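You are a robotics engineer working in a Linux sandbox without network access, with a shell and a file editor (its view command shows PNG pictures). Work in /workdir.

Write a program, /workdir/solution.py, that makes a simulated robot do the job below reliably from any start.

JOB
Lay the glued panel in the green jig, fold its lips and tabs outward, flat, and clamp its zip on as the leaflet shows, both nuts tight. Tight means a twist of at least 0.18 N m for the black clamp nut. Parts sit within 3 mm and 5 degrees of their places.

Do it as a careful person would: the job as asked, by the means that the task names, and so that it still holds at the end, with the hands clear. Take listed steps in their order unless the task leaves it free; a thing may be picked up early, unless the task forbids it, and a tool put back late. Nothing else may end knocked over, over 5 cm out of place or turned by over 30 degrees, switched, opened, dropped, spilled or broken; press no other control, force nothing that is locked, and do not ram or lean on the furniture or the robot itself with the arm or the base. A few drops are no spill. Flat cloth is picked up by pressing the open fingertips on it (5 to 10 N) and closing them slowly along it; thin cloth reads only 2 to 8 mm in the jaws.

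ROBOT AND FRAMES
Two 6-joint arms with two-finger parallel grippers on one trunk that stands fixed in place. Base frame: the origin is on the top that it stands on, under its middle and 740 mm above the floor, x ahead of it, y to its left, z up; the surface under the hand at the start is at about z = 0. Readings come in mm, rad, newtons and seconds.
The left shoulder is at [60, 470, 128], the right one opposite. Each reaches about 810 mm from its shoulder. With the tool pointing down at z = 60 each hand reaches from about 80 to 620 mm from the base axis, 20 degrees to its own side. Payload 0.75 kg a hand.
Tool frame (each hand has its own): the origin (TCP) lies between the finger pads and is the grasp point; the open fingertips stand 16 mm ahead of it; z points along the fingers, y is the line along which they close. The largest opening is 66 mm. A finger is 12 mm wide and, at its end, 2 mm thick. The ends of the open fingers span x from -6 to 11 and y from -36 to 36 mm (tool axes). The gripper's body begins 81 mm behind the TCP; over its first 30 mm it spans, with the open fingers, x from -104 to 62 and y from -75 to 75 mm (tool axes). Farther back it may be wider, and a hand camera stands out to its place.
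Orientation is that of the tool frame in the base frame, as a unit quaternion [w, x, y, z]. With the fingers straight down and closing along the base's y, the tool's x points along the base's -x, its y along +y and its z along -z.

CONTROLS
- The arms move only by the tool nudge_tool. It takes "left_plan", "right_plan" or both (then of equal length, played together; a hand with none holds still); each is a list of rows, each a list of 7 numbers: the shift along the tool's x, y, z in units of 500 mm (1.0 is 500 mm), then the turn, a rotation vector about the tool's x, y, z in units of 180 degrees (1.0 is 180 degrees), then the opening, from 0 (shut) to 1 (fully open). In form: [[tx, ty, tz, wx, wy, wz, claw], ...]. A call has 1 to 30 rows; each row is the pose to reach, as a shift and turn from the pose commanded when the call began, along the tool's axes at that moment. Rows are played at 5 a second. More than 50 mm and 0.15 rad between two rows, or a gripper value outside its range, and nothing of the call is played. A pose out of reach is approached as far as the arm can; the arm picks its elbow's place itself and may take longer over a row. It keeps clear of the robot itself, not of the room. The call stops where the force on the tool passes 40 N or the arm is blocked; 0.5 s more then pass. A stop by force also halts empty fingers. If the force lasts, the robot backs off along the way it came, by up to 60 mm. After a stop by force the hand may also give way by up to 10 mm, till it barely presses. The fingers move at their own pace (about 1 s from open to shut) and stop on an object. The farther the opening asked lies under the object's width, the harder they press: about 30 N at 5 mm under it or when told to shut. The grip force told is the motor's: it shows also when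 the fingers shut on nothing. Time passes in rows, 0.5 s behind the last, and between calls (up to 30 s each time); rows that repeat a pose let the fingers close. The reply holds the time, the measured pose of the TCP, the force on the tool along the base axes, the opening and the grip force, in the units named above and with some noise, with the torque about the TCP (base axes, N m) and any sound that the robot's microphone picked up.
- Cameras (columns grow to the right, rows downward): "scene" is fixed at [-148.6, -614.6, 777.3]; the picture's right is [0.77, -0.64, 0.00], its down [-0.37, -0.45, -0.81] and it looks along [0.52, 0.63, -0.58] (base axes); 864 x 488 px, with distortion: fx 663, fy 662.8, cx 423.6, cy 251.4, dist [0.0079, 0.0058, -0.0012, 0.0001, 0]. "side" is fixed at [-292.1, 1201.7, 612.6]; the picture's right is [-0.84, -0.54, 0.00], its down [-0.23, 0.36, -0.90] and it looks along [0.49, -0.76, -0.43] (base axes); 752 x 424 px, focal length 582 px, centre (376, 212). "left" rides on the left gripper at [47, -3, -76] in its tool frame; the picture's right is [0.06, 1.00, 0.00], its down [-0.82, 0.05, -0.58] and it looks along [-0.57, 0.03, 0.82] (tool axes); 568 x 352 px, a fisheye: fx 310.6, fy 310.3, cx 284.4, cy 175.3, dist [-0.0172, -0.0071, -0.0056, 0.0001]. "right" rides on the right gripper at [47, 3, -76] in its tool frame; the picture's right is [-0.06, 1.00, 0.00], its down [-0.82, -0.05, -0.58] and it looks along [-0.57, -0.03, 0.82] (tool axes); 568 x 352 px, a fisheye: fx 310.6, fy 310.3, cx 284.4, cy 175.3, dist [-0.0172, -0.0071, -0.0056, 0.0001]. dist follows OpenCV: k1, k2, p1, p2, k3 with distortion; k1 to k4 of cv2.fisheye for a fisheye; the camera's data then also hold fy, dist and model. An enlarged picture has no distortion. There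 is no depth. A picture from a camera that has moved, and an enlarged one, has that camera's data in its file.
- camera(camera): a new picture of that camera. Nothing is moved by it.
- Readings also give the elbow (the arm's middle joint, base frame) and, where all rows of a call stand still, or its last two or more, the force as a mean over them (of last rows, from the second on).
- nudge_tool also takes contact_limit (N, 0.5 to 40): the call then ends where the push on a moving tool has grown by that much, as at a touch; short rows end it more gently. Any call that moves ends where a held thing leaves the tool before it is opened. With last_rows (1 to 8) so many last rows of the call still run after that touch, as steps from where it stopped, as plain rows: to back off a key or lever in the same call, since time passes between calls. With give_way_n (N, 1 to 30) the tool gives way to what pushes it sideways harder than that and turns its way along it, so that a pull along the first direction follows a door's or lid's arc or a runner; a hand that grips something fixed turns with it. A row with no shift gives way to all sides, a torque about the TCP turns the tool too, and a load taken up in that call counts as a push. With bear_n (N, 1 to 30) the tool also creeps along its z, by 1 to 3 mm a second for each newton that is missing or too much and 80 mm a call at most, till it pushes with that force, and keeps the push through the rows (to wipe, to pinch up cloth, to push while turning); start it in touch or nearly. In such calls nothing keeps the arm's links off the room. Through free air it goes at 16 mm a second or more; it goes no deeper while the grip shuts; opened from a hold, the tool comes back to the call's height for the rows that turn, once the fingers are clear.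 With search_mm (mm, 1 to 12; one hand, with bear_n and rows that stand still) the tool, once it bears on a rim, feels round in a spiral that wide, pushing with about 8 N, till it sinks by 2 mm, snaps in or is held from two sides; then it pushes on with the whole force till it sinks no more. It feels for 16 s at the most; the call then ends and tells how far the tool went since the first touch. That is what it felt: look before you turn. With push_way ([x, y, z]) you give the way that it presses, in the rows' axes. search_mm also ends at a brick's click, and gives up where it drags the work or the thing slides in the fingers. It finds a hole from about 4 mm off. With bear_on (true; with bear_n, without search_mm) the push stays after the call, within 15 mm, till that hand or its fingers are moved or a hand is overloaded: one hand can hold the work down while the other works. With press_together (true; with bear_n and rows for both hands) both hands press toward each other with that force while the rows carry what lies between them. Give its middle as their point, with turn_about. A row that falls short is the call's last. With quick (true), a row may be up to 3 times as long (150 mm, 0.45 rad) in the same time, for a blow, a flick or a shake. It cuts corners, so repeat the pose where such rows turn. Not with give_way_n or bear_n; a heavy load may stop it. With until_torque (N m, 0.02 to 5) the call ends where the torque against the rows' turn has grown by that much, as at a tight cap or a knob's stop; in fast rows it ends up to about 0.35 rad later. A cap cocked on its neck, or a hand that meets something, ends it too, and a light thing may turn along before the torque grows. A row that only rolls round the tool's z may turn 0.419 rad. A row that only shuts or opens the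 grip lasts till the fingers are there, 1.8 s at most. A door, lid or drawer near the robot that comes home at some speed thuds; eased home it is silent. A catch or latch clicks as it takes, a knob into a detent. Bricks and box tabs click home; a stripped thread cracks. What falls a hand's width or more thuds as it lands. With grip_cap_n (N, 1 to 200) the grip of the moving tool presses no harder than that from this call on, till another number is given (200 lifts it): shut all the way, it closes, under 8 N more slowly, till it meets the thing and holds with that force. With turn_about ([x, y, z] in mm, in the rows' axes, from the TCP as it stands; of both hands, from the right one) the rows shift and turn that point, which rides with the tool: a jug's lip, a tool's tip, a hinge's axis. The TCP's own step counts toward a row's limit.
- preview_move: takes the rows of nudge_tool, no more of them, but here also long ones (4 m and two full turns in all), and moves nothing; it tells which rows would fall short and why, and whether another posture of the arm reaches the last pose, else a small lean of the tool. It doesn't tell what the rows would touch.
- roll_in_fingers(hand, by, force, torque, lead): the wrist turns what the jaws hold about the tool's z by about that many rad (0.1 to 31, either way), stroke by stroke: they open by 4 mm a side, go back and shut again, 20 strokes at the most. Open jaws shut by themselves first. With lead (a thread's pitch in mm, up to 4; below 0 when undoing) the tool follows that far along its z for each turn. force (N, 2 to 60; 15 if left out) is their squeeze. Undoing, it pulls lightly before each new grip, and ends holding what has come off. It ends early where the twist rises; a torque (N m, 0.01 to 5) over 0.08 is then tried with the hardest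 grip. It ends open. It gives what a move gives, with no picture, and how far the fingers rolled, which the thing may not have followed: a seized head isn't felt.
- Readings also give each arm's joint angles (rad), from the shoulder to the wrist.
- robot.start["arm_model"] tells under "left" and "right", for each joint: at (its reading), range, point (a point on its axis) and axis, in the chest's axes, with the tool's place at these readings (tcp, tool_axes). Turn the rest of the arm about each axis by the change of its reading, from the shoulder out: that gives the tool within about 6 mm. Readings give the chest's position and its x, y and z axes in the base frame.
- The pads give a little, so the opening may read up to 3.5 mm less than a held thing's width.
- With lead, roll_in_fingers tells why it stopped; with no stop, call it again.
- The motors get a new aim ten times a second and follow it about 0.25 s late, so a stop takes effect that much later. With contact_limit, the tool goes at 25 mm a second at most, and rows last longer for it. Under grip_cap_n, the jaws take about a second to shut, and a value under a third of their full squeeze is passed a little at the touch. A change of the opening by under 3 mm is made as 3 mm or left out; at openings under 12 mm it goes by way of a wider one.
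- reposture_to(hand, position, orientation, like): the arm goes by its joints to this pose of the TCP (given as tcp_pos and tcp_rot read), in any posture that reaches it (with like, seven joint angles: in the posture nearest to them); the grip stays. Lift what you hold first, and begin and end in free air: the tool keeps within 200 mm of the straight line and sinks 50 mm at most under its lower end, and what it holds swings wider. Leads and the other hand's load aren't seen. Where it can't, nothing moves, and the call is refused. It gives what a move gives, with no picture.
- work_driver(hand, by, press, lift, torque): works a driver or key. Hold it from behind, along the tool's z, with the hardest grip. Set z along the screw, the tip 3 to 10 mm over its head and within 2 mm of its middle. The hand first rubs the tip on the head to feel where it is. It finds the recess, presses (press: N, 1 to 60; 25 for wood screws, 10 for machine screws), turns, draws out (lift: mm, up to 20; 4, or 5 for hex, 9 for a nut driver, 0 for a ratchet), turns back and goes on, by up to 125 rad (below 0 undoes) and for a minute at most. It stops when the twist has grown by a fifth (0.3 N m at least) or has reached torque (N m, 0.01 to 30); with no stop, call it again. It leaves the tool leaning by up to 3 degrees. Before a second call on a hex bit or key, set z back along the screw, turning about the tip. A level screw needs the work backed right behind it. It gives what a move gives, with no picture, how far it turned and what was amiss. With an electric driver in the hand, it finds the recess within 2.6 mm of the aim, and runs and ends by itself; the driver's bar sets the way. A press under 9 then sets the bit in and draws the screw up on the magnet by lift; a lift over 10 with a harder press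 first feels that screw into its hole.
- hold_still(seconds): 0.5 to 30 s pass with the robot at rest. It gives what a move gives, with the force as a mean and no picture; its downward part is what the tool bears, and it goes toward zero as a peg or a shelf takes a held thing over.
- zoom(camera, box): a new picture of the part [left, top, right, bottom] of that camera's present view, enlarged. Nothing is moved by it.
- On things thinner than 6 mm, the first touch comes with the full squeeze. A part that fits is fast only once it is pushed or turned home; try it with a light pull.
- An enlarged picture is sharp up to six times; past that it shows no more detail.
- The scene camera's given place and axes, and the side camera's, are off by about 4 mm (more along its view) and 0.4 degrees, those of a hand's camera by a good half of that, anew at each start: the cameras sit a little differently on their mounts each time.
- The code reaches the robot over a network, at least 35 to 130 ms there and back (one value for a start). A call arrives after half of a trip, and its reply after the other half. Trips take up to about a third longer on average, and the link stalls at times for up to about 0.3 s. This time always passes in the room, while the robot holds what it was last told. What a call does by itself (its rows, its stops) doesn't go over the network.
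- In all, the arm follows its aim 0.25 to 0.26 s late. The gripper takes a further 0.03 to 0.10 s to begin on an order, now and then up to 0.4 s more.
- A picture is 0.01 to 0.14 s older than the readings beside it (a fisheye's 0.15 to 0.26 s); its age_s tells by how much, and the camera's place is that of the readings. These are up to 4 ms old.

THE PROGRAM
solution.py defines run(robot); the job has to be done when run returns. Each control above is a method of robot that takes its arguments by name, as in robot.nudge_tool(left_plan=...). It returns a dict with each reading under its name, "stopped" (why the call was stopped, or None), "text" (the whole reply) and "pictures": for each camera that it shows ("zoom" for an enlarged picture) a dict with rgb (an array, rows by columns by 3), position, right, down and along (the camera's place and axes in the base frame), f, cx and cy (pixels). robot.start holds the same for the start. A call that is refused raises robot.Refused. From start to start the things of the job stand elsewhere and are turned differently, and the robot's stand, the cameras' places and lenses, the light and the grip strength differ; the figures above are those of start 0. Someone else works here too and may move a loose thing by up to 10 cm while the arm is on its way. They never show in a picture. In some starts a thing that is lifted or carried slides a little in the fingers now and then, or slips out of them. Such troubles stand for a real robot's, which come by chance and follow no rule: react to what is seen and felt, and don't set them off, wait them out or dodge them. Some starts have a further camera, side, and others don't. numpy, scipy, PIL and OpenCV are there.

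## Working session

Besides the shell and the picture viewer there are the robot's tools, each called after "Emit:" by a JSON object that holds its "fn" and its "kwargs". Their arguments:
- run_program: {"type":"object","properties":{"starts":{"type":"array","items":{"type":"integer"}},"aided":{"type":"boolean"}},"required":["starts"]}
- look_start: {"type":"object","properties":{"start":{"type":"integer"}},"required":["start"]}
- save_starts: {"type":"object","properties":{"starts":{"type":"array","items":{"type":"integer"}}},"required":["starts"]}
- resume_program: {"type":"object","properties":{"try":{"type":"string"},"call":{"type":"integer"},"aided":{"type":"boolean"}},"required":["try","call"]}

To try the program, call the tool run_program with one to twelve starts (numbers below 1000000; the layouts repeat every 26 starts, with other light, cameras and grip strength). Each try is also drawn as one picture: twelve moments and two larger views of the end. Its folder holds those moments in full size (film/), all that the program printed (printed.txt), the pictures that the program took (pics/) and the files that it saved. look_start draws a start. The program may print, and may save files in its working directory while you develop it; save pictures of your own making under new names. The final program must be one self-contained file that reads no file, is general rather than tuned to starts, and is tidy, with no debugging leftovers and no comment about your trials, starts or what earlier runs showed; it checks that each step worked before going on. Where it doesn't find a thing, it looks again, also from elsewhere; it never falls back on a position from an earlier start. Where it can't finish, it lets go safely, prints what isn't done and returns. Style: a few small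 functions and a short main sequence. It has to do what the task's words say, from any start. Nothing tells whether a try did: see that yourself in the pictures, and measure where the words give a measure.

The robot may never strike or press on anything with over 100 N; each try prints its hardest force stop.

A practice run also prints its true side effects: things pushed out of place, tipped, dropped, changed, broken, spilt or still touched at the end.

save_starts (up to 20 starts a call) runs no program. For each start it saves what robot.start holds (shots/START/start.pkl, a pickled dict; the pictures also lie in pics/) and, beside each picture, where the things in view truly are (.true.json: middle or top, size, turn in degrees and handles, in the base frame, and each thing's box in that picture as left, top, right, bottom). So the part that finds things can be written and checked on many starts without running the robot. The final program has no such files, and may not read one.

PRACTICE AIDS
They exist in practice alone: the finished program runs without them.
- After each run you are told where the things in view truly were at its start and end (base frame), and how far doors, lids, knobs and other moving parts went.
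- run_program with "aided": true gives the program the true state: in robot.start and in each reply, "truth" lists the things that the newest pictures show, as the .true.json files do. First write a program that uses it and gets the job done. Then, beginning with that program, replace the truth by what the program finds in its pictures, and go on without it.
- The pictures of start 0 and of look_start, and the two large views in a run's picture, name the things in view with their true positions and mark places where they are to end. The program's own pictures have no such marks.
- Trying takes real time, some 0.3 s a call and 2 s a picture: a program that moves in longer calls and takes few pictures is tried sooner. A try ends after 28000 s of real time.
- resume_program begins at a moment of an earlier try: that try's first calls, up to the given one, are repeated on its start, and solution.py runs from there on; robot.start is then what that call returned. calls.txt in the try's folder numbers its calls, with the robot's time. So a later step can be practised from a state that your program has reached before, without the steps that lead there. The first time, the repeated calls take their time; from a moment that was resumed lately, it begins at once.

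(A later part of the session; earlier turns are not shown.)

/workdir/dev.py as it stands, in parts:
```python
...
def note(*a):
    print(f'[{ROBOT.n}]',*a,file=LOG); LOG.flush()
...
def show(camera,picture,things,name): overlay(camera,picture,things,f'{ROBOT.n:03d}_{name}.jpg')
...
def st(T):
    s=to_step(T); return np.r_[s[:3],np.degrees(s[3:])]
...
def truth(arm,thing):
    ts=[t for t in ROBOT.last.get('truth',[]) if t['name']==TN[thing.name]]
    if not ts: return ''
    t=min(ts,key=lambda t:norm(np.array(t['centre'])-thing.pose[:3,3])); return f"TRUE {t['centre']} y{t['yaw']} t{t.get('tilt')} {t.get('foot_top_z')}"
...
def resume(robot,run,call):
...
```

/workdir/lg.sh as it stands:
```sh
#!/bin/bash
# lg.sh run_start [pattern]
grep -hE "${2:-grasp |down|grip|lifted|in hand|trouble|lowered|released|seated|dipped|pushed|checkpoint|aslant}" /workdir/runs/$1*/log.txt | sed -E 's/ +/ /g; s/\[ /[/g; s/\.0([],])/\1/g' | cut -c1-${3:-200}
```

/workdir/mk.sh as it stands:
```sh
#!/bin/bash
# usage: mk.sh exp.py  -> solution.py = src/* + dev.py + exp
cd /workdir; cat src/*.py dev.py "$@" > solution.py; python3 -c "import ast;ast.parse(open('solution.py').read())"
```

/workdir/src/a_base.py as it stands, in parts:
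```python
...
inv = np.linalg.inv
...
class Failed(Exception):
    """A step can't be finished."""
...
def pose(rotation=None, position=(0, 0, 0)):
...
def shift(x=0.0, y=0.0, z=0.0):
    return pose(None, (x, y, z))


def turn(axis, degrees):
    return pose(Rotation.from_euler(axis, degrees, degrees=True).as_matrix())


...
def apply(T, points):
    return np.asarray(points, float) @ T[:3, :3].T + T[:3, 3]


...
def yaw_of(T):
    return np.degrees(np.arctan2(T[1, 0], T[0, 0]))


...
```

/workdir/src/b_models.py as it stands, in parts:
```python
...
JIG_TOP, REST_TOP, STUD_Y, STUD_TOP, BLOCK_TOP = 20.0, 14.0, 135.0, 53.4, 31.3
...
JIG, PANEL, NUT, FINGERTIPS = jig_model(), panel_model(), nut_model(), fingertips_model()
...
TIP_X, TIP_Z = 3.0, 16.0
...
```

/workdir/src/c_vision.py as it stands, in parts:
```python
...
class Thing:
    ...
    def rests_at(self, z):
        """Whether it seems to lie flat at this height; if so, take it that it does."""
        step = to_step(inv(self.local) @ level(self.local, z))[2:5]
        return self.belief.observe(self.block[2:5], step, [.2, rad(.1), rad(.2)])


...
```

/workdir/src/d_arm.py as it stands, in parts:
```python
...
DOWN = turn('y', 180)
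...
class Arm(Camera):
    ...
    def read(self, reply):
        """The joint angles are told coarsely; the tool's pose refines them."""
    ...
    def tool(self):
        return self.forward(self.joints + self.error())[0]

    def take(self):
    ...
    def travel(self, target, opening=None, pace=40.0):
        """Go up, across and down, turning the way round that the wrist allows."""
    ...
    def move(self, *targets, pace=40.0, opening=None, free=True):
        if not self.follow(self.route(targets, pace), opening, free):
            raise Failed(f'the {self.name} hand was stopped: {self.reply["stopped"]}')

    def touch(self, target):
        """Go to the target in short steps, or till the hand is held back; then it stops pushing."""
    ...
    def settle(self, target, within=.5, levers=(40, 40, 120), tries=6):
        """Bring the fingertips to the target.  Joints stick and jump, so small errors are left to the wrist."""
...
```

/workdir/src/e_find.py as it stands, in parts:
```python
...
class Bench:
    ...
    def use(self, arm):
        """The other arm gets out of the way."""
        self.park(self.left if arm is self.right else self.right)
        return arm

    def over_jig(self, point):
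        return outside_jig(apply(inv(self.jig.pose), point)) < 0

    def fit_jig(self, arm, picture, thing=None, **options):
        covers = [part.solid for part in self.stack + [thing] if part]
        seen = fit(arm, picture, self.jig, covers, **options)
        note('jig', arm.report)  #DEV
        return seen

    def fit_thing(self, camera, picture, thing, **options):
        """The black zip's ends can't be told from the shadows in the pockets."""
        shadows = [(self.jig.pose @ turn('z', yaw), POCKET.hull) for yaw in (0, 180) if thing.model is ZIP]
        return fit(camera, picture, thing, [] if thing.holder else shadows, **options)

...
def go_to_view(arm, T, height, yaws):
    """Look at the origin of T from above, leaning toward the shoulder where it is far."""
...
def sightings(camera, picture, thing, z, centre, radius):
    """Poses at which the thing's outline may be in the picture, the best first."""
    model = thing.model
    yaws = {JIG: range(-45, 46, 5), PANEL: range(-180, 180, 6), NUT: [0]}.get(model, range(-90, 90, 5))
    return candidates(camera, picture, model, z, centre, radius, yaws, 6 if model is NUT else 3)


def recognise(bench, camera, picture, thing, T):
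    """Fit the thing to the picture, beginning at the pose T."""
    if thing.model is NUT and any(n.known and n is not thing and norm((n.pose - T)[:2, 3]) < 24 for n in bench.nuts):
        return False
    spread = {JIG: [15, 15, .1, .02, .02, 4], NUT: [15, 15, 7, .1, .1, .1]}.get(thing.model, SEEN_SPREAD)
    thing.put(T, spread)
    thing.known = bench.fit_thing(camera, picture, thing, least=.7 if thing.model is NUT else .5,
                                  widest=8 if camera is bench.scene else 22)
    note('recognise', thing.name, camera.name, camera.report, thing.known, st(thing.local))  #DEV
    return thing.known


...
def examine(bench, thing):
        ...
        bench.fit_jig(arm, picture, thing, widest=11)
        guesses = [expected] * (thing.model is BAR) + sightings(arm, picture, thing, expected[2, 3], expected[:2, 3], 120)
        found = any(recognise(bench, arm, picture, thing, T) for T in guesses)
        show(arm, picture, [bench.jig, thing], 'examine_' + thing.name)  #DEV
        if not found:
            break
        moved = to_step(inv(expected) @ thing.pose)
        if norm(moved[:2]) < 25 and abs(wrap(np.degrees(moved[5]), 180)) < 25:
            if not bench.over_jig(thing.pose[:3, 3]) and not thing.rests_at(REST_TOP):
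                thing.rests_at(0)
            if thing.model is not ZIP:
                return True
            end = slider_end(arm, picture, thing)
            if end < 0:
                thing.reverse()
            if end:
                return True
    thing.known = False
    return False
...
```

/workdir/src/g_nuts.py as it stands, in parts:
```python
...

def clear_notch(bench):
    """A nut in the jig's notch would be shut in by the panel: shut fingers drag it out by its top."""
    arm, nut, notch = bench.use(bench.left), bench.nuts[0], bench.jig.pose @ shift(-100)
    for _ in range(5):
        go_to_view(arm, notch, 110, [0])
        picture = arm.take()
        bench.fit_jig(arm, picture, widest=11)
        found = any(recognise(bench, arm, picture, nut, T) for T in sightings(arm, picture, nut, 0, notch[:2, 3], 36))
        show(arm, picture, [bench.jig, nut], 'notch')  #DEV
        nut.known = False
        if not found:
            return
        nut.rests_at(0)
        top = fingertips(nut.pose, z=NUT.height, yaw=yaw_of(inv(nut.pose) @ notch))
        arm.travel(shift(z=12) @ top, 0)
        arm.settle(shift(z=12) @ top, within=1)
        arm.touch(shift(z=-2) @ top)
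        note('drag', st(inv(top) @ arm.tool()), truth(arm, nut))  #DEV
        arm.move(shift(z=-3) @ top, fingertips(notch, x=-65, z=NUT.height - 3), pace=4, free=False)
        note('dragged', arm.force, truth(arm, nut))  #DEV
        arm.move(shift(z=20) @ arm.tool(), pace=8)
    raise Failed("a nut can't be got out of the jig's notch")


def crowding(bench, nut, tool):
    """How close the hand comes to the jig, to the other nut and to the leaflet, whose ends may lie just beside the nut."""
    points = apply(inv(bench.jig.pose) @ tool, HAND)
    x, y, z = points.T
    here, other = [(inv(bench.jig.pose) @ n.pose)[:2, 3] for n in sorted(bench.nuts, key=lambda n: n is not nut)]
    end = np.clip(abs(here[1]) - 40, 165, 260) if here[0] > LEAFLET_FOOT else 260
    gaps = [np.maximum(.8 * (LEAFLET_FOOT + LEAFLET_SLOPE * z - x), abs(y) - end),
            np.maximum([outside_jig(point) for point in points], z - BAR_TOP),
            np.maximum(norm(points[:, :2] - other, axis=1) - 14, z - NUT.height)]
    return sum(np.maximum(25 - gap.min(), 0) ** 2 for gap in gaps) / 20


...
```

Emit:
{"fn": "run_program", "kwargs": {"starts": [1,8,0,4], "aided": true}}

```text
start 1: the program crashed; ended at 767 s after 407 calls; force stops 0; side effects: none; picture: runs/048_start1/film.png
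truly, at the start (base frame, mm): glued purse panel middle [335.0, 416.0, 15.0], turned -88.0 degrees; black zip middle [317.0, -147.0, 17.0], turned 34.0 degrees; white stiffener frame middle [354.0, -202.0, 15.0], turned 34.0 degrees; red press pad middle [439.0, 149.0, 17.0], turned -91.0 degrees; press bar middle [503.0, 148.0, 18.0], turned -91.0 degrees; black clamp nut middle [133.0, 341.0, 8.0], turned 90.0 degrees; black clamp nut middle [582.0, 373.0, 8.0], turned -56.0 degrees; letter e type middle [388.0, -467.0, 20.0], turned -90.0 degrees; letter r type middle [388.0, -511.0, 20.0], turned 90.0 degrees; letter t type middle [442.0, -489.0, 20.0], turned -90.0 degrees; letter m type middle [442.0, -533.0, 20.0], turned -90.0 degrees; slotted plate middle [370.0, -365.0, 17.0], turned 0.0 degrees; type board middle [415.0, -555.0, 5.0], turned -90.0 degrees; plate rest middle [370.0, -365.0, 7.0], turned -90.0 degrees; leaflet middle [609.0, -555.0, 133.0], turned -90.0 degrees; lower window lip middle [359.0, 416.0, 19.0], turned to 68.0 degrees (shut 0.0, open 110.0)
truly, at the end (base frame, mm): glued purse panel middle [305.0, 115.0, 21.0], turned -90.0 degrees; black zip middle [335.0, 116.0, 25.0], turned -90.0 degrees; white stiffener frame middle [335.0, 115.0, 24.0], turned -90.0 degrees; red press pad middle [335.0, 115.0, 28.0], turned -90.0 degrees; press bar middle [335.0, 115.0, 36.0], turned -90.0 degrees; black clamp nut middle [336.0, 250.0, 47.0], turned 85.0 degrees; black clamp nut middle [582.0, 373.0, 8.0], turned -56.0 degrees; letter e type middle [388.0, -467.0, 20.0], turned -90.0 degrees; letter r type middle [388.0, -511.0, 20.0], turned 90.0 degrees; slotted plate middle [370.0, -365.0, 17.0], turned 0.0 degrees; plate rest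 middle [370.0, -365.0, 7.0], turned -90.0 degrees; letter t type middle [442.0, -489.0, 20.0], turned -90.0 degrees; letter m type middle [442.0, -533.0, 20.0], turned -90.0 degrees; type board middle [415.0, -555.0, 5.0], turned -90.0 degrees; leaflet middle [634.0, 115.0, 133.0], turned -90.0 degrees; bar rest middle [471.0, 148.0, 7.0], turned -91.0 degrees
truly, parts that move: lower window lip turns from 0 (shut) to 110 (open) degrees: 68 at the start, -0 to 68 on the way, -0 at the end; upper window lip turns from 0 (shut) to 110 (open) degrees: 68 at the start, 0 to 68 on the way, 0 at the end; second end tab turns from 0 (shut) to 110 (open) degrees: 68 at the start, -0 to 68 on the way, -0 at the end; first end tab turns from 0 (shut) to 110 (open) degrees: 68 at the start, -0 to 68 on the way, -0 at the end
Trying again: the nut is no longer where it was
Trying again: the nut is no longer where it was
Trying again: the nut is no longer where it was
Trying again: the nut is no longer where it was
Trying again: the nut is no longer where it was
Trying again: the nut is no longer where it was
Trying again: the nut is no longer where it was
Trying again: the nut is no longer where it was
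Trying again: the nut is no longer where it was
Trying again: the nut is no longer where it was
Traceback (most recent call last):
  File "solution.py", line 1363, in run
    try: main(robot)
         ~~~~^^^^^^^
  File "solution.py", line 1395, in main
    clamp(b)
    ~~~~~^^^
  File "solution.py", line 1320, in clamp
    fasten(bench, nut, shift(y=y))
    ~~~~~~^^^^^^^^^^^^^^^^^^^^^^^^
  File "solution.py", line 1313, in fasten
    raise Failed("a nut can't be screwed on")
<run_path>.Failed: a nut can't be screwed on

start 8: the program crashed; ended at 555 s after 312 calls; force stops 0; side effects: none; picture: runs/048_start8/film.png
truly, at the start (base frame, mm): glued purse panel middle [287.0, 515.0, 15.0], turned -101.0 degrees; black zip middle [397.0, -34.0, 17.0], turned -19.0 degrees; white stiffener frame middle [375.0, -96.0, 15.0], turned -19.0 degrees; red press pad middle [438.0, 215.0, 17.0], turned -90.0 degrees; press bar middle [502.0, 215.0, 18.0], turned -90.0 degrees; black clamp nut middle [479.0, 526.0, 8.0], turned 110.0 degrees; black clamp nut middle [248.0, 236.0, 8.0], turned -157.0 degrees; letter m type middle [442.0, -433.0, 20.0], turned -90.0 degrees; letter r type middle [388.0, -411.0, 20.0], turned 90.0 degrees; type board middle [415.0, -455.0, 5.0], turned -90.0 degrees; letter t type middle [442.0, -389.0, 20.0], turned -90.0 degrees; letter e type middle [388.0, -367.0, 20.0], turned -90.0 degrees; leaflet middle [609.0, -455.0, 133.0], turned -90.0 degrees; slotted plate middle [370.0, -265.0, 17.0], turned 0.0 degrees; upper window lip middle [324.0, 508.0, 19.0], turned to 68.0 degrees (shut 0.0, open 110.0); lower window lip middle [311.0, 511.0, 19.0], turned to 68.0 degrees (shut 0.0, open 110.0)
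truly, at the end (base frame, mm): glued purse panel middle [305.0, 214.0, 21.0], turned -90.0 degrees; black zip middle [335.0, 216.0, 25.0], turned -90.0 degrees; white stiffener frame middle [335.0, 214.0, 24.0], turned -90.0 degrees; red press pad middle [335.0, 216.0, 28.0], turned -90.0 degrees; press bar middle [335.0, 215.0, 36.0], turned -90.0 degrees; black clamp nut middle [479.0, 526.0, 8.0], turned 110.0 degrees; black clamp nut middle [245.0, 233.0, 8.0], turned -142.0 degrees; panel rest middle [287.0, 515.0, 7.0], turned -101.0 degrees; slotted plate middle [370.0, -265.0, 17.0], turned 0.0 degrees; zip rest middle [386.0, -65.0, 7.0], turned -109.0 degrees; plate rest middle [370.0, -265.0, 7.0], turned -90.0 degrees; letter e type middle [388.0, -367.0, 20.0], turned -90.0 degrees; letter t type middle [442.0, -389.0, 20.0], turned -90.0 degrees; lower window lip middle [327.0, 214.0, 22.0], turned to -0.0 degrees (shut 0.0, open 110.0); upper window lip middle [344.0, 214.0, 22.0], turned to 1.0 degrees (shut 0.0, open 110.0); letter r type middle [388.0, -411.0, 20.0], turned 90.0 degrees
truly, parts that move: upper window lip turns from 0 (shut) to 110 (open) degrees: 68 at the start, 1 to 68 on the way, 1 at the end; lower window lip turns from 0 (shut) to 110 (open) degrees: 68 at the start, -0 to 68 on the way, -0 at the end; second end tab turns from 0 (shut) to 110 (open) degrees: 68 at the start, -0 to 68 on the way, -0 at the end; first end tab turns from 0 (shut) to 110 (open) degrees: 68 at the start, -0 to 68 on the way, -0 at the end
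Trying again: the fingers missed the pad
Traceback (most recent call last):
  File "solution.py", line 1363, in run
    try: main(robot)
         ~~~~^^^^^^^
  File "solution.py", line 1395, in main
    clamp(b)
    ~~~~~^^^
  File "solution.py", line 1318, in clamp
    locate(bench, nut)
    ~~~~~~^^^^^^^^^^^^
  File "solution.py", line 920, in locate
    raise Failed(f'the {thing.name} was not found')
<run_path>.Failed: the nut was not found

start 0: the program crashed; ended at 775 s after 411 calls; force stops 0; side effects: none; picture: runs/048_start0/film.png
truly, at the start (base frame, mm): glued purse panel middle [341.0, 488.0, 15.0], turned -89.0 degrees; black zip middle [383.0, -82.0, 17.0], turned -19.0 degrees; white stiffener frame middle [362.0, -144.0, 15.0], turned -19.0 degrees; red press pad middle [438.0, 169.0, 17.0], turned -92.0 degrees; press bar middle [502.0, 168.0, 18.0], turned -92.0 degrees; black clamp nut middle [187.0, 311.0, 8.0], turned 86.0 degrees; black clamp nut middle [575.0, 447.0, 8.0], turned 150.0 degrees; letter r type middle [388.0, -461.0, 20.0], turned 90.0 degrees; letter m type middle [442.0, -483.0, 20.0], turned -90.0 degrees; letter e type middle [388.0, -417.0, 20.0], turned -90.0 degrees; letter t type middle [442.0, -439.0, 20.0], turned -90.0 degrees; type board middle [415.0, -505.0, 5.0], turned -90.0 degrees; leaflet middle [609.0, -505.0, 133.0], turned -90.0 degrees; slotted plate middle [370.0, -315.0, 17.0], turned 0.0 degrees; plate rest middle [370.0, -315.0, 7.0], turned -90.0 degrees; lower window lip middle [365.0, 489.0, 19.0], turned to 68.0 degrees (shut 0.0, open 110.0)
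truly, at the end (base frame, mm): glued purse panel middle [304.0, 166.0, 21.0], turned -90.0 degrees; black zip middle [336.0, 166.0, 25.0], turned -90.0 degrees; white stiffener frame middle [337.0, 165.0, 24.0], turned -90.0 degrees; red press pad middle [336.0, 165.0, 28.0], turned -90.0 degrees; press bar middle [336.0, 164.0, 36.0], turned -90.0 degrees; black clamp nut middle [335.0, 300.0, 47.0], turned 29.0 degrees; black clamp nut middle [575.0, 447.0, 8.0], turned 150.0 degrees; letter r type middle [388.0, -461.0, 20.0], turned 90.0 degrees; letter e type middle [388.0, -417.0, 20.0], turned -90.0 degrees; type board middle [415.0, -505.0, 5.0], turned -90.0 degrees; letter m type middle [442.0, -483.0, 20.0], turned -90.0 degrees; letter t type middle [442.0, -439.0, 20.0], turned -90.0 degrees; slotted plate middle [370.0, -315.0, 17.0], turned 0.0 degrees; plate rest middle [370.0, -315.0, 7.0], turned -90.0 degrees; panel rest middle [341.0, 488.0, 7.0], turned -89.0 degrees; leaflet middle [634.0, 165.0, 133.0], turned -90.0 degrees
truly, parts that move: lower window lip turns from 0 (shut) to 110 (open) degrees: 68 at the start, -0 to 68 on the way, -0 at the end; upper window lip turns from 0 (shut) to 110 (open) degrees: 68 at the start, -0 to 68 on the way, -0 at the end; second end tab turns from 0 (shut) to 110 (open) degrees: 68 at the start, 0 to 68 on the way, 0 at the end; first end tab turns from 0 (shut) to 110 (open) degrees: 68 at the start, -0 to 68 on the way, -0 at the end
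Trying again: the left hand was stopped: stopped in row 4 (left hand): the held thing left the tool; the commanded pose is now the measured one
Trying again: the nut is no longer where it was
Trying again: the nut is no longer where it was
Trying again: the nut is no longer where it was
Trying again: the nut is no longer where it was
Trying again: the nut is no longer where it was
Trying again: the nut is no longer where it was
Trying again: the nut is no longer where it was
Trying again: the nut is no longer where it was
Trying again: the nut is no longer where it was
Trying again: the nut is no longer where it was
Traceback (most recent call last):
  File "solution.py", line 1363, in run
    try: main(robot)
         ~~~~^^^^^^^
  File "solution.py", line 1395, in main
    clamp(b)
    ~~~~~^^^
  File "solution.py", line 1320, in clamp
    fasten(bench, nut, shift(y=y))
    ~~~~~~^^^^^^^^^^^^^^^^^^^^^^^^
  File "solution.py", line 1313, in fasten
    raise Failed("a nut can't be screwed on")
<run_path>.Failed: a nut can't be screwed on

start 4: the program ran to its end; ended at 746 s after 403 calls; force stops 0; side effects: none; picture: runs/048_start4/film.png
truly, at the start (base frame, mm): glued purse panel middle [232.0, 416.0, 15.0], turned -99.0 degrees; black zip middle [355.0, -118.0, 17.0], turned -20.0 degrees; white stiffener frame middle [332.0, -179.0, 15.0], turned -20.0 degrees; red press pad middle [438.0, 115.0, 17.0], turned -90.0 degrees; press bar middle [502.0, 115.0, 18.0], turned -90.0 degrees; black clamp nut middle [439.0, 270.0, 8.0], turned 130.0 degrees; black clamp nut middle [502.0, 337.0, 8.0], turned -74.0 degrees; letter e type middle [388.0, -467.0, 20.0], turned -90.0 degrees; letter r type middle [388.0, -511.0, 20.0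], turned 90.0 degrees; letter t type middle [442.0, -489.0, 20.0], turned -90.0 degrees; letter m type middle [442.0, -533.0, 20.0], turned -90.0 degrees; slotted plate middle [370.0, -365.0, 17.0], turned 0.0 degrees; type board middle [415.0, -555.0, 5.0], turned -90.0 degrees; plate rest middle [370.0, -365.0, 7.0], turned -90.0 degrees; leaflet middle [609.0, -555.0, 133.0], turned -90.0 degrees; upper window lip middle [269.0, 410.0, 19.0], turned to 68.0 degrees (shut 0.0, open 110.0)
truly, at the end (base frame, mm): glued purse panel middle [305.0, 115.0, 21.0], turned -90.0 degrees; black zip middle [335.0, 114.0, 25.0], turned -90.0 degrees; white stiffener frame middle [336.0, 115.0, 24.0], turned -90.0 degrees; red press pad middle [336.0, 114.0, 28.0], turned -90.0 degrees; press bar middle [335.0, 114.0, 36.0], turned -90.0 degrees; black clamp nut middle [336.0, 250.0, 47.0], turned 3.0 degrees; black clamp nut middle [336.0, -20.0, 47.0], turned 128.0 degrees; letter e type middle [388.0, -467.0, 20.0], turned -90.0 degrees; panel rest middle [233.0, 416.0, 7.0], turned -99.0 degrees; letter r type middle [388.0, -511.0, 20.0], turned 90.0 degrees; slotted plate middle [370.0, -365.0, 17.0], turned 0.0 degrees; plate rest middle [370.0, -365.0, 7.0], turned -90.0 degrees; letter t type middle [442.0, -489.0, 20.0], turned -90.0 degrees; letter m type middle [442.0, -533.0, 20.0], turned -90.0 degrees; type board middle [415.0, -555.0, 5.0], turned -90.0 degrees; leaflet middle [609.0, -555.0, 133.0], turned -90.0 degrees
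truly, parts that move: upper window lip turns from 0 (shut) to 110 (open) degrees: 68 at the start, -0 to 68 on the way, -0 at the end; lower window lip turns from 0 (shut) to 110 (open) degrees: 68 at the start, -0 to 68 on the way, -0 at the end; first end tab turns from 0 (shut) to 110 (open) degrees: 68 at the start, -0 to 68 on the way, -0 at the end; second end tab turns from 0 (shut) to 110 (open) degrees: 68 at the start, -0 to 68 on the way, -0 at the end
```

```bash
cd /workdir; ./lg.sh 048_start1 '.' 150 | grep -A4 'grasp nut' | sed -n 7,16p; ./lg.sh 048_start8 '.' 150 | sed -n '/checkpoint survey/,/grasp panel/p'; ./lg.sh 048_start8 '.' 150 | grep -B9 'trouble'; ./lg.sh 048_start0 'trouble|in hand|released|grasp [a-z]+ [lr]' 170 | grep -B3 -A2 'held thing'; a=$(ls runs/048_start1/*pregrasp_nut* | sed -n 2p); b=$(ls runs/048_start0/*pregrasp_nut* | sed -n 2p); python3 - <<E
import cv2,glob,numpy as np
fs=['$a','$b']+sorted(glob.glob('runs/048_start8/*notch*'))[:2]
ims=[cv2.resize(cv2.imread(f),None,fx=.6,fy=.6,interpolation=cv2.INTER_AREA) for f in fs]
cv2.imwrite('v/m.png',np.vstack([np.hstack(ims[:2]),np.hstack(ims[2:4])]))
E
```

```text
[334] grasp nut 120 20 5.931388061320494
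[336] pregrasp 3.3 6/24 e3/12 s0.01 [579.02 370.61 13.98 0. 0. -150. ]
[336] trouble the nut is no longer where it was 41.1 TRUE [582, 373, 8] y-56.0 t0 [0, 15]
[340] jig 0.0 0/0 e0/0 s0.00
[340] recognise nut left 2.4 24/24 e12/12 s-0.26 True [580.65 370.74 4.98 0. -0. 0. ]
--
[342] grasp nut -30 -30 12.673801189543063
[344] pregrasp 0.4 4/21 e0/9 s-0.01 [578.99 370.59 13.98 0. -0. 60. ]
[344] trouble the nut is no longer where it was 41.1 TRUE [582, 373, 8] y-56.0 t0 [0, 15]
[348] jig 0.0 0/0 e0/0 s0.00
[22] checkpoint survey
[25] jig 0.7 150/192 e37/61 s-0.08
[25] recognise nut left 0.1 17/24 e7/12 s-0.04 True [248.31 235.91 -2.16 0. -0. 0. ]
[33] touch 3.5 4.1 [2.4 -2. 5.2]
[34] touch 7.0 7.2 [1. -2.3 5.3]
[35] touch 10.5 10.1 [2.1 -2.2 5.1]
[36] touch 14.0 12.2 [1.1 -1.7 11.3]
[37] touch 16.1 12.3 [2.7 -1.5 18.9]
[38] drag [0.63 0.4 -0.1 -0.11 -0.26 0.12] TRUE [249, 236, 8] y-157.0 t0 [0, 15]
[39] dragged [4.7 -9.2 -3.2] TRUE [245, 233, 8] y-142.0 t0 [0, 15]
[42] jig 0.1 146/190 e39/60 s-0.03
[42] recognise nut left 0.3 11/24 e7/12 s-0.06 False [247.27 234.49 0. -0. 0. 0. ]
[44] recognise panel scene 0.1 162/176 e57/70 s-0.01 True [286.28 515.07 13.76 0.3 -0.15 -10.81]
[44] recognise panel scene 1.2 78/176 e35/70 s0.00 False [239.96 527.45 14.1 -0. 0.01 168.01]
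[44] recognise panel scene 2.3 163/176 e58/70 s-0.11 True [284.77 510.19 17.03 0.25 -0.14 -10.84]
[46] jig 1.2 80/98 e35/46 s-0.00
[46] recognise panel left 0.1 79/79 e45/45 s0.00 True [287.1 515.78 14.21 -0.51 -0.13 -11.01]
[46] grasp panel left 0 -90 0 30
[227] grasp pad left 0 -90 0 30
[229] pregrasp 0.8 91/91 e12/12 s-0.10 [333.37 215.93 26.99 1.2 -0.38 0.11]
[232] touch 3.5 3.0 [-0.2 -0.7 3.4]
[233] touch 7.0 5.7 [1.9 -2. 4.3]
[234] touch 10.5 9.6 [2.9 -1.7 4.9]
[235] touch 14.0 12.4 [3.2 -1.7 4.7]
[236] touch 15.5 14.7 [1.2 -0.2 4.1]
[237] down [0.71 0.59 0.82 0.29 0.02 -0.02] [5. -5.5 -0.9] tips -2.823452695452019
[238] grip 33.4 9.7 TRUE [335, 216, 28] y-90.0 t0 [25, 31]
[238] trouble the fingers missed the pad 33.4 TRUE [335, 216, 28] y-90.0 t0 [25, 31]
[186] in hand True 0.1 70/70 e12/12 s-0.03 [-1.13 0.05 16.27 127.08 127.23 0.28] in jig [0.89 -1.28 35.26 0.06 0.07 0.02] TRUE [336, 166, 40] y-90.0 t0 [37, 44]
[192] released TRUE [336, 165, 28] y-90.0 t0 [25, 31]
[201] grasp bar left 0 -90 0 30
[216] trouble the left hand was stopped: stopped in row 4 (left hand): the held thing left the tool; the commanded pose is now the measured one 0.0 TRUE [500, 168, 18] y-
[220] grasp bar left 0 -90 0 30
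[234] in hand True 0.2 77/97 e20/20 s-0.01 [3.8 0.04 12.68 127.14 126.96 0.59] in jig [-1.68 3.24 65.04 -0.26 -0.03 0.3 ] TRUE [334, 167, 70] y-90.0 t0 [66, 75]
```

View /workdir/v/m.png

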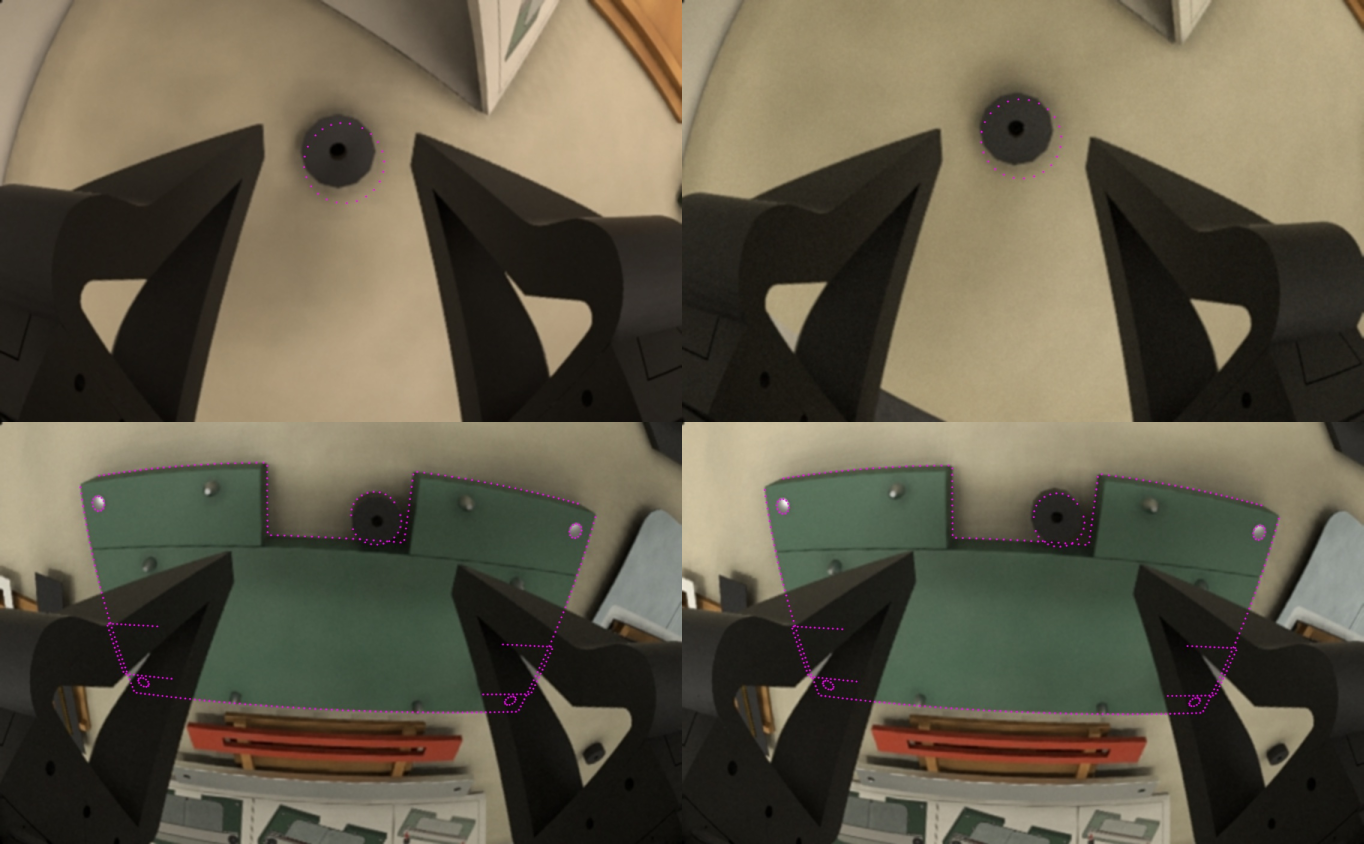

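```bash
cd /workdir; grep -h 'seated?' runs/048_*/log.txt | sed -E 's/ +/ /g; s/\.0([],])/\1/g' | cut -c1-130; python3 - <<'E'
p='/workdir/src/e_find.py'; s=open(p).read()
s=s.replace("""            if not bench.over_jig(thing.pose[:3, 3]) and not thing.rests_at(REST_TOP):
                thing.rests_at(0)
""","""            if not bench.over_jig(thing.pose[:3, 3]):
                thing.rests_at(0 if thing.model is NUT or thing.pose[2, 3] < REST_TOP / 2 else REST_TOP)
""")
s=s.replace("def recognise(bench, camera, picture, thing, T):","def recognise(bench, camera, picture, thing, T, least=.5):")
s=s.replace("""    thing.known = bench.fit_thing(camera, picture, thing, least=.7 if thing.model is NUT else .5,
                                  widest=8 if camera is bench.scene else 22)""","""    thing.known = bench.fit_thing(camera, picture, thing, least=least + .15 * (thing.model is NUT),
                                  widest=8 if camera is bench.scene else 22)""")
open(p,'w').write(s)
p='/workdir/src/g_nuts.py'; s=open(p).read()
a=s.index("def clear_notch"); b=s.index("def crowding")
s=s[:a]+'''def clear_notch(bench):
    """A nut in the jig's notch would be shut in by the panel.  A corner of the shut fingertips drags it out by its hole."""
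    def hook(point, z):
        return shift(*point[:2], z) @ turn('z', yaw_of(notch) - 90) @ turn('y', -35) @ DOWN @ shift(-TIP_X - 4.5, 0, -TIP_Z)

    arm, nut, notch = bench.use(bench.left), bench.nuts[0], bench.jig.pose @ shift(-100)
    for _ in range(5):
        go_to_view(arm, notch, 90, [0])
        picture = arm.take()
        bench.fit_jig(arm, picture, widest=11)
        found = any(recognise(bench, arm, picture, nut, T, .2) for T in sightings(arm, picture, nut, 0, notch[:2, 3], 36))
        show(arm, picture, [bench.jig, nut], 'notch')  #DEV
        nut.known = False
        if not found:
            return
        nut.rests_at(0)
        hole = nut.pose[:3, 3]
        arm.travel(hook(hole, NUT.height + 9), 0)
        arm.settle(hook(hole, NUT.height + 9))
        arm.touch(hook(hole, NUT.height - 3))
        note('drag', st(inv(hook(hole, 15)) @ arm.tool()), (arm.tool() - hook(hole, 15))[:3, 3], truth(arm, nut))  #DEV
        arm.move(hook(hole, NUT.height - 3.5), hook(apply(notch, (-70, 0, 0)), NUT.height - 3.5), pace=4, free=False)
        note('dragged', arm.force, truth(arm, nut))  #DEV
        arm.move(shift(z=20) @ arm.tool(), pace=8)
    raise Failed("a nut can't be got out of the jig's notch")


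'''+s[b:]
open(p,'w').write(s)
p='/workdir/dev.py'; s=open(p).read()
s=s.replace("""    try: main(robot)
""","""    global print
    import builtins,traceback
    print=lambda *a,**k: builtins.print(*a,**k) if 'file' in k else None
    try: main(robot)
    except Exception as e: note(traceback.format_exc()); builtins.print('FAILED',repr(e))
""")
open(p,'w').write(s)
E
cat > e8.py <<'E'
def main(robot):
    b=resume(robot,'048_start8',22)
    clear_notch(b)
E
./mk.sh e8.py
```

```text
[59] seated? panel [ 0.31 0.29 0.33 -0.12 -0.31 0.07] TRUE [305, 165, 21] y-90.0 t0 [20, 21]
[115] seated? zip [ 0.52 -2.55 -0.34 -0. 1.31 -0.04] TRUE [336, 166, 25] y-90.0 t0 [23, 28]
[154] seated? frame [ 0.6 0.4 -0.63 -0.25 3.76 0.14] TRUE [337, 165, 24] y-90.0 t0 [24, 25]
[197] seated? pad [-0.47 0.36 -1.21 -0.06 0.41 0.09] TRUE [336, 165, 28] y-90.0 t0 [25, 31]
[257] seated? bar [ 0.59 -0.73 -0.62 0.12 -0.99 0.05] TRUE [336, 164, 36] y-90.0 t0 [32, 40]
[62] seated? panel [-0.18 -0.43 0.29 -0.04 -0.35 0.08] TRUE [305, 115, 21] y-90.0 t0 [20, 21]
[133] seated? zip [-0.21 -2.47 -0.34 -0.03 1.21 -0.01] TRUE [335, 115, 25] y-90.0 t0 [23, 28]
[171] seated? frame [-0.62 0.27 -0.68 -0.06 2.92 -0.05] TRUE [335, 115, 24] y-90.0 t0 [24, 25]
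[210] seated? pad [-0.43 0.37 -1.25 -0.1 0.3 -0.09] TRUE [335, 115, 28] y-90.0 t0 [25, 31]
[251] seated? bar [-0.36 -0.72 -0.55 0.22 -0.99 0.35] TRUE [335, 115, 36] y-90.0 t0 [32, 40]
[60] seated? panel [ 0.18 -0.35 0.17 -0.08 -0.38 -0.02] TRUE [305, 115, 21] y-90.0 t0 [20, 21]
[121] seated? zip [ 0.47 -2.51 -0.56 0.05 0.95 -0.12] TRUE [336, 114, 25] y-90.0 t0 [23, 28]
[155] seated? frame [-0.14 -0.21 -0.88 0.05 2.88 -0.22] TRUE [336, 115, 24] y-90.0 t0 [24, 25]
[198] seated? pad [ 0.28 -0.93 -1.48 -0.03 0.08 0.18] TRUE [336, 114, 28] y-90.0 t0 [25, 31]
[243] seated? bar [-0.55 -0.74 -0.74 0.15 -1.1 0.17] TRUE [335, 114, 36] y-90.0 t0 [32, 40]
[81] seated? panel [ 0.27 0.75 0.29 -0.02 -0.33 0.25] TRUE [305, 216, 21] y-90.0 t0 [20, 21]
[142] seated? zip [-0.76 0. -0.29 0. 0.49 0.02] TRUE [335, 216, 25] y-90.0 t1 [22, 28]
[186] seated? frame [ 1.42 -0.74 -0.44 -0.05 2.32 0.29] TRUE [336, 214, 24] y-90.0 t1 [23, 25]
[227] seated? pad [-0.01 1.24 0.93 1.21 -0.49 -0.01] TRUE [335, 216, 30] y-90.0 t1 [25, 36]
[244] seated? pad [ 0.35 1.06 -1.25 -0.04 -0.09 -0.18] TRUE [335, 216, 28] y-90.0 t0 [25, 31]
[289] seated? bar [-0.18 -0.42 -0.76 0.1 -0.61 0.16] TRUE [335, 215, 36] y-90.0 t0 [32, 40]
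```

```bash
cd /workdir && ls && cat mk.sh && wc -l src/*.py dev.py && cat e3.py e8.py
```

```text
cal0.pkl
cal3.pkl
cal4.pkl
cams006.pkl
dev.py
dev_util.py
e1.py
e2.py
e3.py
e4.py
e5.py
e6.py
e7.py
e8.py
geo.py
lg.sh
lib0.py
m1.py
m2.py
m3.py
m4.py
m5.py
m6.py
m_cal.py
m_col.py
m_fing.py
m_fr.py
m_fr2.py
m_fr3.py
m_jig.py
m_kin.py
m_kin2.py
m_moved.py
m_parts.py
m_parts2.py
m_parts3.py
m_reach.py
m_scene.py
m_set.py
m_shape.py
m_sl.py
m_tip.py
m_tip2.py
m_tip3.py
m_zip.py
mk.sh
mv.py
off.py
off2.py
pics
replay28.py
runs
shots
solution.py
src
start0
tipcal.pkl
v
x_common.py
#!/bin/bash
# usage: mk.sh exp.py  -> solution.py = src/* + dev.py + exp
cd /workdir; cat src/*.py dev.py "$@" > solution.py; python3 -c "import ast;ast.parse(open('solution.py').read())"
  101 src/a_base.py
  103 src/b_models.py
  313 src/c_vision.py
  234 src/d_arm.py
  199 src/e_find.py
  228 src/f_job.py
  145 src/g_nuts.py
   71 dev.py
 1394 total
def main(robot):
    b=Bench(robot); survey(b); save(b,'survey')
    clear_notch(b)
    lay(b,b.panel); save(b,'panel')
    fold(b); save(b,'fold')
    for t in (b.zip,b.frame,b.pad,b.bar):
        lay(b,t); save(b,t.name)
    clamp(b)
    b.park(b.left); b.park(b.right); robot.camera(camera='scene')
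def main(robot):
    b=resume(robot,'048_start8',22)
    clear_notch(b)
```

```bash
cd /workdir && cat src/a_base.py src/b_models.py
```

```text
"""Zip window job: lay the panel in the jig, fold its flaps, stack zip, frame, pad and bar, tighten the nuts.

Lengths are mm, poses are 4x4 matrices.  Every thing has its own frame: z up from its underside, y along its length.
Models of the things are fitted to the edges in the pictures.  One Kalman filter holds their poses together with the
arms' joint offsets and the cameras' mounting errors, so each picture also calibrates the arm that took it.
"""
from contextlib import suppress

import cv2
import numpy as np
from scipy.spatial import ConvexHull
from scipy.spatial.transform import Rotation

inv = np.linalg.inv
norm = np.linalg.norm
rad = np.radians


class Failed(Exception):
    """A step can't be finished."""


# ---------------------------------------------------------------- geometry

def pose(rotation=None, position=(0, 0, 0)):
    T = np.eye(4)
    T[:3, 3] = position
    if rotation is not None:
        u, _, vt = np.linalg.svd(rotation)
        T[:3, :3] = u @ vt
    return T


def shift(x=0.0, y=0.0, z=0.0):
    return pose(None, (x, y, z))


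def turn(axis, degrees):
    return pose(Rotation.from_euler(axis, degrees, degrees=True).as_matrix())


def from_step(step):
    """Pose from a shift and a rotation vector."""
    T = shift(*step[:3])
    T[:3, :3] = cv2.Rodrigues(np.array(step[3:], float))[0]
    return T


def to_step(T):
    return np.r_[T[:3, 3], Rotation.from_matrix(T[:3, :3]).as_rotvec()]


def apply(T, points):
    return np.asarray(points, float) @ T[:3, :3].T + T[:3, 3]


def adjoint(T):
    R = T[:3, :3]
    return np.block([[R, np.cross(T[:3, 3], R.T).T], [np.zeros((3, 3)), R]])


def yaw_of(T):
    return np.degrees(np.arctan2(T[1, 0], T[0, 0]))


def tilt_of(T):
    return np.degrees(np.arccos(np.clip(abs(T[2, 2]), 0, 1)))


def wrap(degrees, period=360):
    return (degrees + period / 2) % period - period / 2


def level(T, z):
    """The pose laid flat at height z."""
    return shift(T[0, 3], T[1, 3], z) @ turn('z', yaw_of(T))


def between(A, B, part):
    return A @ from_step(part * to_step(inv(A) @ B))


def rectangle(half_x, half_y, x=0.0, y=0.0, radius=0.0):
    """Counter-clockwise outline, with rounded corners if a radius is given."""
    outline = []
    for k, (sx, sy) in enumerate([(1, 1), (-1, 1), (-1, -1), (1, -1)]):
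        for a in rad(90 * k + np.linspace(0, 90, 7 if radius else 1)):
            outline.append((x + sx * (half_x - radius) + radius * np.cos(a),
                            y + sy * (half_y - radius) + radius * np.sin(a)))
    return np.array(outline)


def circle(radius, x=0.0, y=0.0, corners=12):
    a = np.arange(corners) * 2 * np.pi / corners
    return np.c_[x + radius * np.cos(a), y + radius * np.sin(a)]


def lifted(outline, z):
    return np.c_[outline, np.full(len(outline), float(z))]


# ---------------------------------------------------------------- what the things look like

def ramp(value, low, high):
    return np.clip((value - low) / (high - low), 0, 1)


# How well a pixel fits a colour.  The arguments are logarithms relative to the table's colour:
# brightness, red over green, blue over green.
COLOURS = {
    'green': lambda l, r, b: ramp(-r, .10, .22) * ramp(-r - b, .08, .22) * ramp(-l, .05, .25),
    'red': lambda l, r, b: ramp(r, .38, .55) * ramp(r + b, .2, .4),
    'black': lambda l, r, b: ramp(-l, .65, .95) * (1 - ramp(abs(r), .14, .26)),
    'charcoal': lambda l, r, b: ramp(-l, .4, .6) * (1 - ramp(abs(r), .12, .22)) * ramp(np.maximum(b, -.2 * l - .15), .03, .08),
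    'pale': lambda l, r, b: ramp(b - r, .03, .09) * ramp(l, -.6, -.4) * ramp(b, -.02, .03),
    'white': lambda l, r, b: ramp(l + 1.5 * b, .08, .22) * ramp(l, -.15, 0),
    'metal': lambda l, r, b: ramp(b - r, .01, .06) * ramp(l, -.85, -.6) * ramp(r, -.2, -.12),
    'dark': lambda l, r, b: ramp(-l, .5, .8),
    'bright': lambda l, r, b: ramp(l, -1.0, -.7),
}
SHADES = {'black': -1, 'charcoal': -1, 'metal': 1}    # darker than their own shadows; lighter than the grey panel


class Outline:
    """Edges of an upright prism, with a colour on their left.  Seen sides of a solid one count as that colour."""

    def __init__(self, corners, top, colour, bottom=None, closed=True, beyond=None, spacing=4.0):
        corners = np.array([(*corner, top)[:3] for corner in corners], float)
        self.bottom, self.colour, self.beyond = bottom, colour, beyond
        points, ways = [], []
        for a, b in list(zip(corners, np.roll(corners, -1, 0)))[:None if closed else -1]:
            count = max(1, int(norm(b - a) / spacing), min(12, int(norm(b - a) / 2.5)))
            points += [a + (b - a) * (k + .5) / count for k in range(count)]
            ways += [(b - a) / norm(b - a)] * count
        self.points, self.ways = np.array(points), np.array(ways)
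        self.ends = abs(self.ways[:, 0]) > .7

    def seen_from(self, eye):
        points = self.points.copy()
        if self.bottom is not None:
            points[np.cross(eye - points, self.ways)[:, 2] > 0, 2] = self.bottom
        return points


class Model:
    def __init__(self, name, colour, corners, height, outlines, hole=None):
        self.name, self.colour, self.corners, self.height = name, colour, np.array(corners), height
        self.outlines, self.hole = outlines, hole
        self.hull = ConvexHull(np.r_[lifted(corners, 0), lifted(corners, height)]).equations


JIG_TOP, REST_TOP, STUD_Y, STUD_TOP, BLOCK_TOP = 20.0, 14.0, 135.0, 53.4, 31.3
WINDOW_X, WINDOW_HALF_LENGTH, WINDOW_HALF_WIDTH = 30.5, 86.0, 6.5


def jig_model():
    corners = [(53.3, -155.5), (53.3, 155.5), (-114.3, 155.5), (-114.3, 40.5), (-70.3, 40.5), (-70.3, -40.5),
               (-114.3, -40.5), (-114.3, -155.5)]
    outlines = [Outline(corners, JIG_TOP - .5, 'green', 0, beyond='bright')]
    for s in (1, -1):
        block = s * np.array([(-22, 107), (-22, 149), (22, 149), (22, 107)])
        outlines.append(Outline(block, BLOCK_TOP, 'green', closed=False, beyond='bright'))
        outlines += [Outline(circle(4.85, x, s * 142)[::-1], JIG_TOP + .5, 'green', beyond='bright')
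                     for x in (-100.5, 39.5)]
    return Model('jig', 'green', corners, JIG_TOP, outlines)


def strip_model(name, colour, half_x, half_y, height, solid, slot=None, holes=()):
    corners = rectangle(half_x, half_y)
    outlines = [Outline(corners, height, colour, 0 if solid else None)] + [Outline(h[::-1], height, colour) for h in holes]
    return Model(name, colour.split()[0], corners, height, outlines, slot)


def panel_model():
    corners = rectangle(69.5, 105, radius=22)
    return Model('panel', 'pale', corners, 1.2, [Outline(corners, 1.2, 'pale')], rectangle(6.5, 86, WINDOW_X))


def nut_model():
    return Model('nut', 'charcoal', circle(14), 15, [Outline(circle(13.62, corners=24), 15, 'charcoal', 0)])


def fingertips_model():
    """The inner edges of the fully open fingers, in the tool's frame."""
    edge = np.array([(7.6, 33.1, 16), (-1.6, 33.1, 16), (-8.4, 34.9, -4)])
    outlines = [Outline(corners, 0, 'dark', closed=False, spacing=9) for corners in (edge, edge[::-1] * (1, -1, 1))]
    return Model('fingertips', 'dark', rectangle(5, 33), 16, outlines)


JIG, PANEL, NUT, FINGERTIPS = jig_model(), panel_model(), nut_model(), fingertips_model()
POCKET = Model('pocket', None, rectangle(18, 8, 0, 119), BLOCK_TOP, [])
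SLOT = rectangle(5.8, 85)
ZIP = strip_model('zip', 'black', 15, 116, 1, True)
FRAME = strip_model('frame', 'white pale', 17, 98, 2, True, SLOT, [SLOT])
PAD = strip_model('pad', 'red', 15, 116, 6, True, SLOT)
BAR = strip_model('bar', 'metal', 16, 149, 8, False, holes=[circle(3.5, 0, y) for y in (STUD_Y, -STUD_Y)])

# The finger on the tool's +y side, measured from the inner edge of its tip.
TIP_X, TIP_Z = 3.0, 16.0
FINGER = ConvexHull([(TIP_X + s * x, y, z) for s in (1, -1) for x, y, z in
                     [(5.2, 0, TIP_Z), (5.2, 1.5, TIP_Z), (29, 4, -46), (29, 22, -46), (32, 4, -54), (32, 23, -54),
                      (22, 5, -81), (22, 23, -81)]]).equations
```

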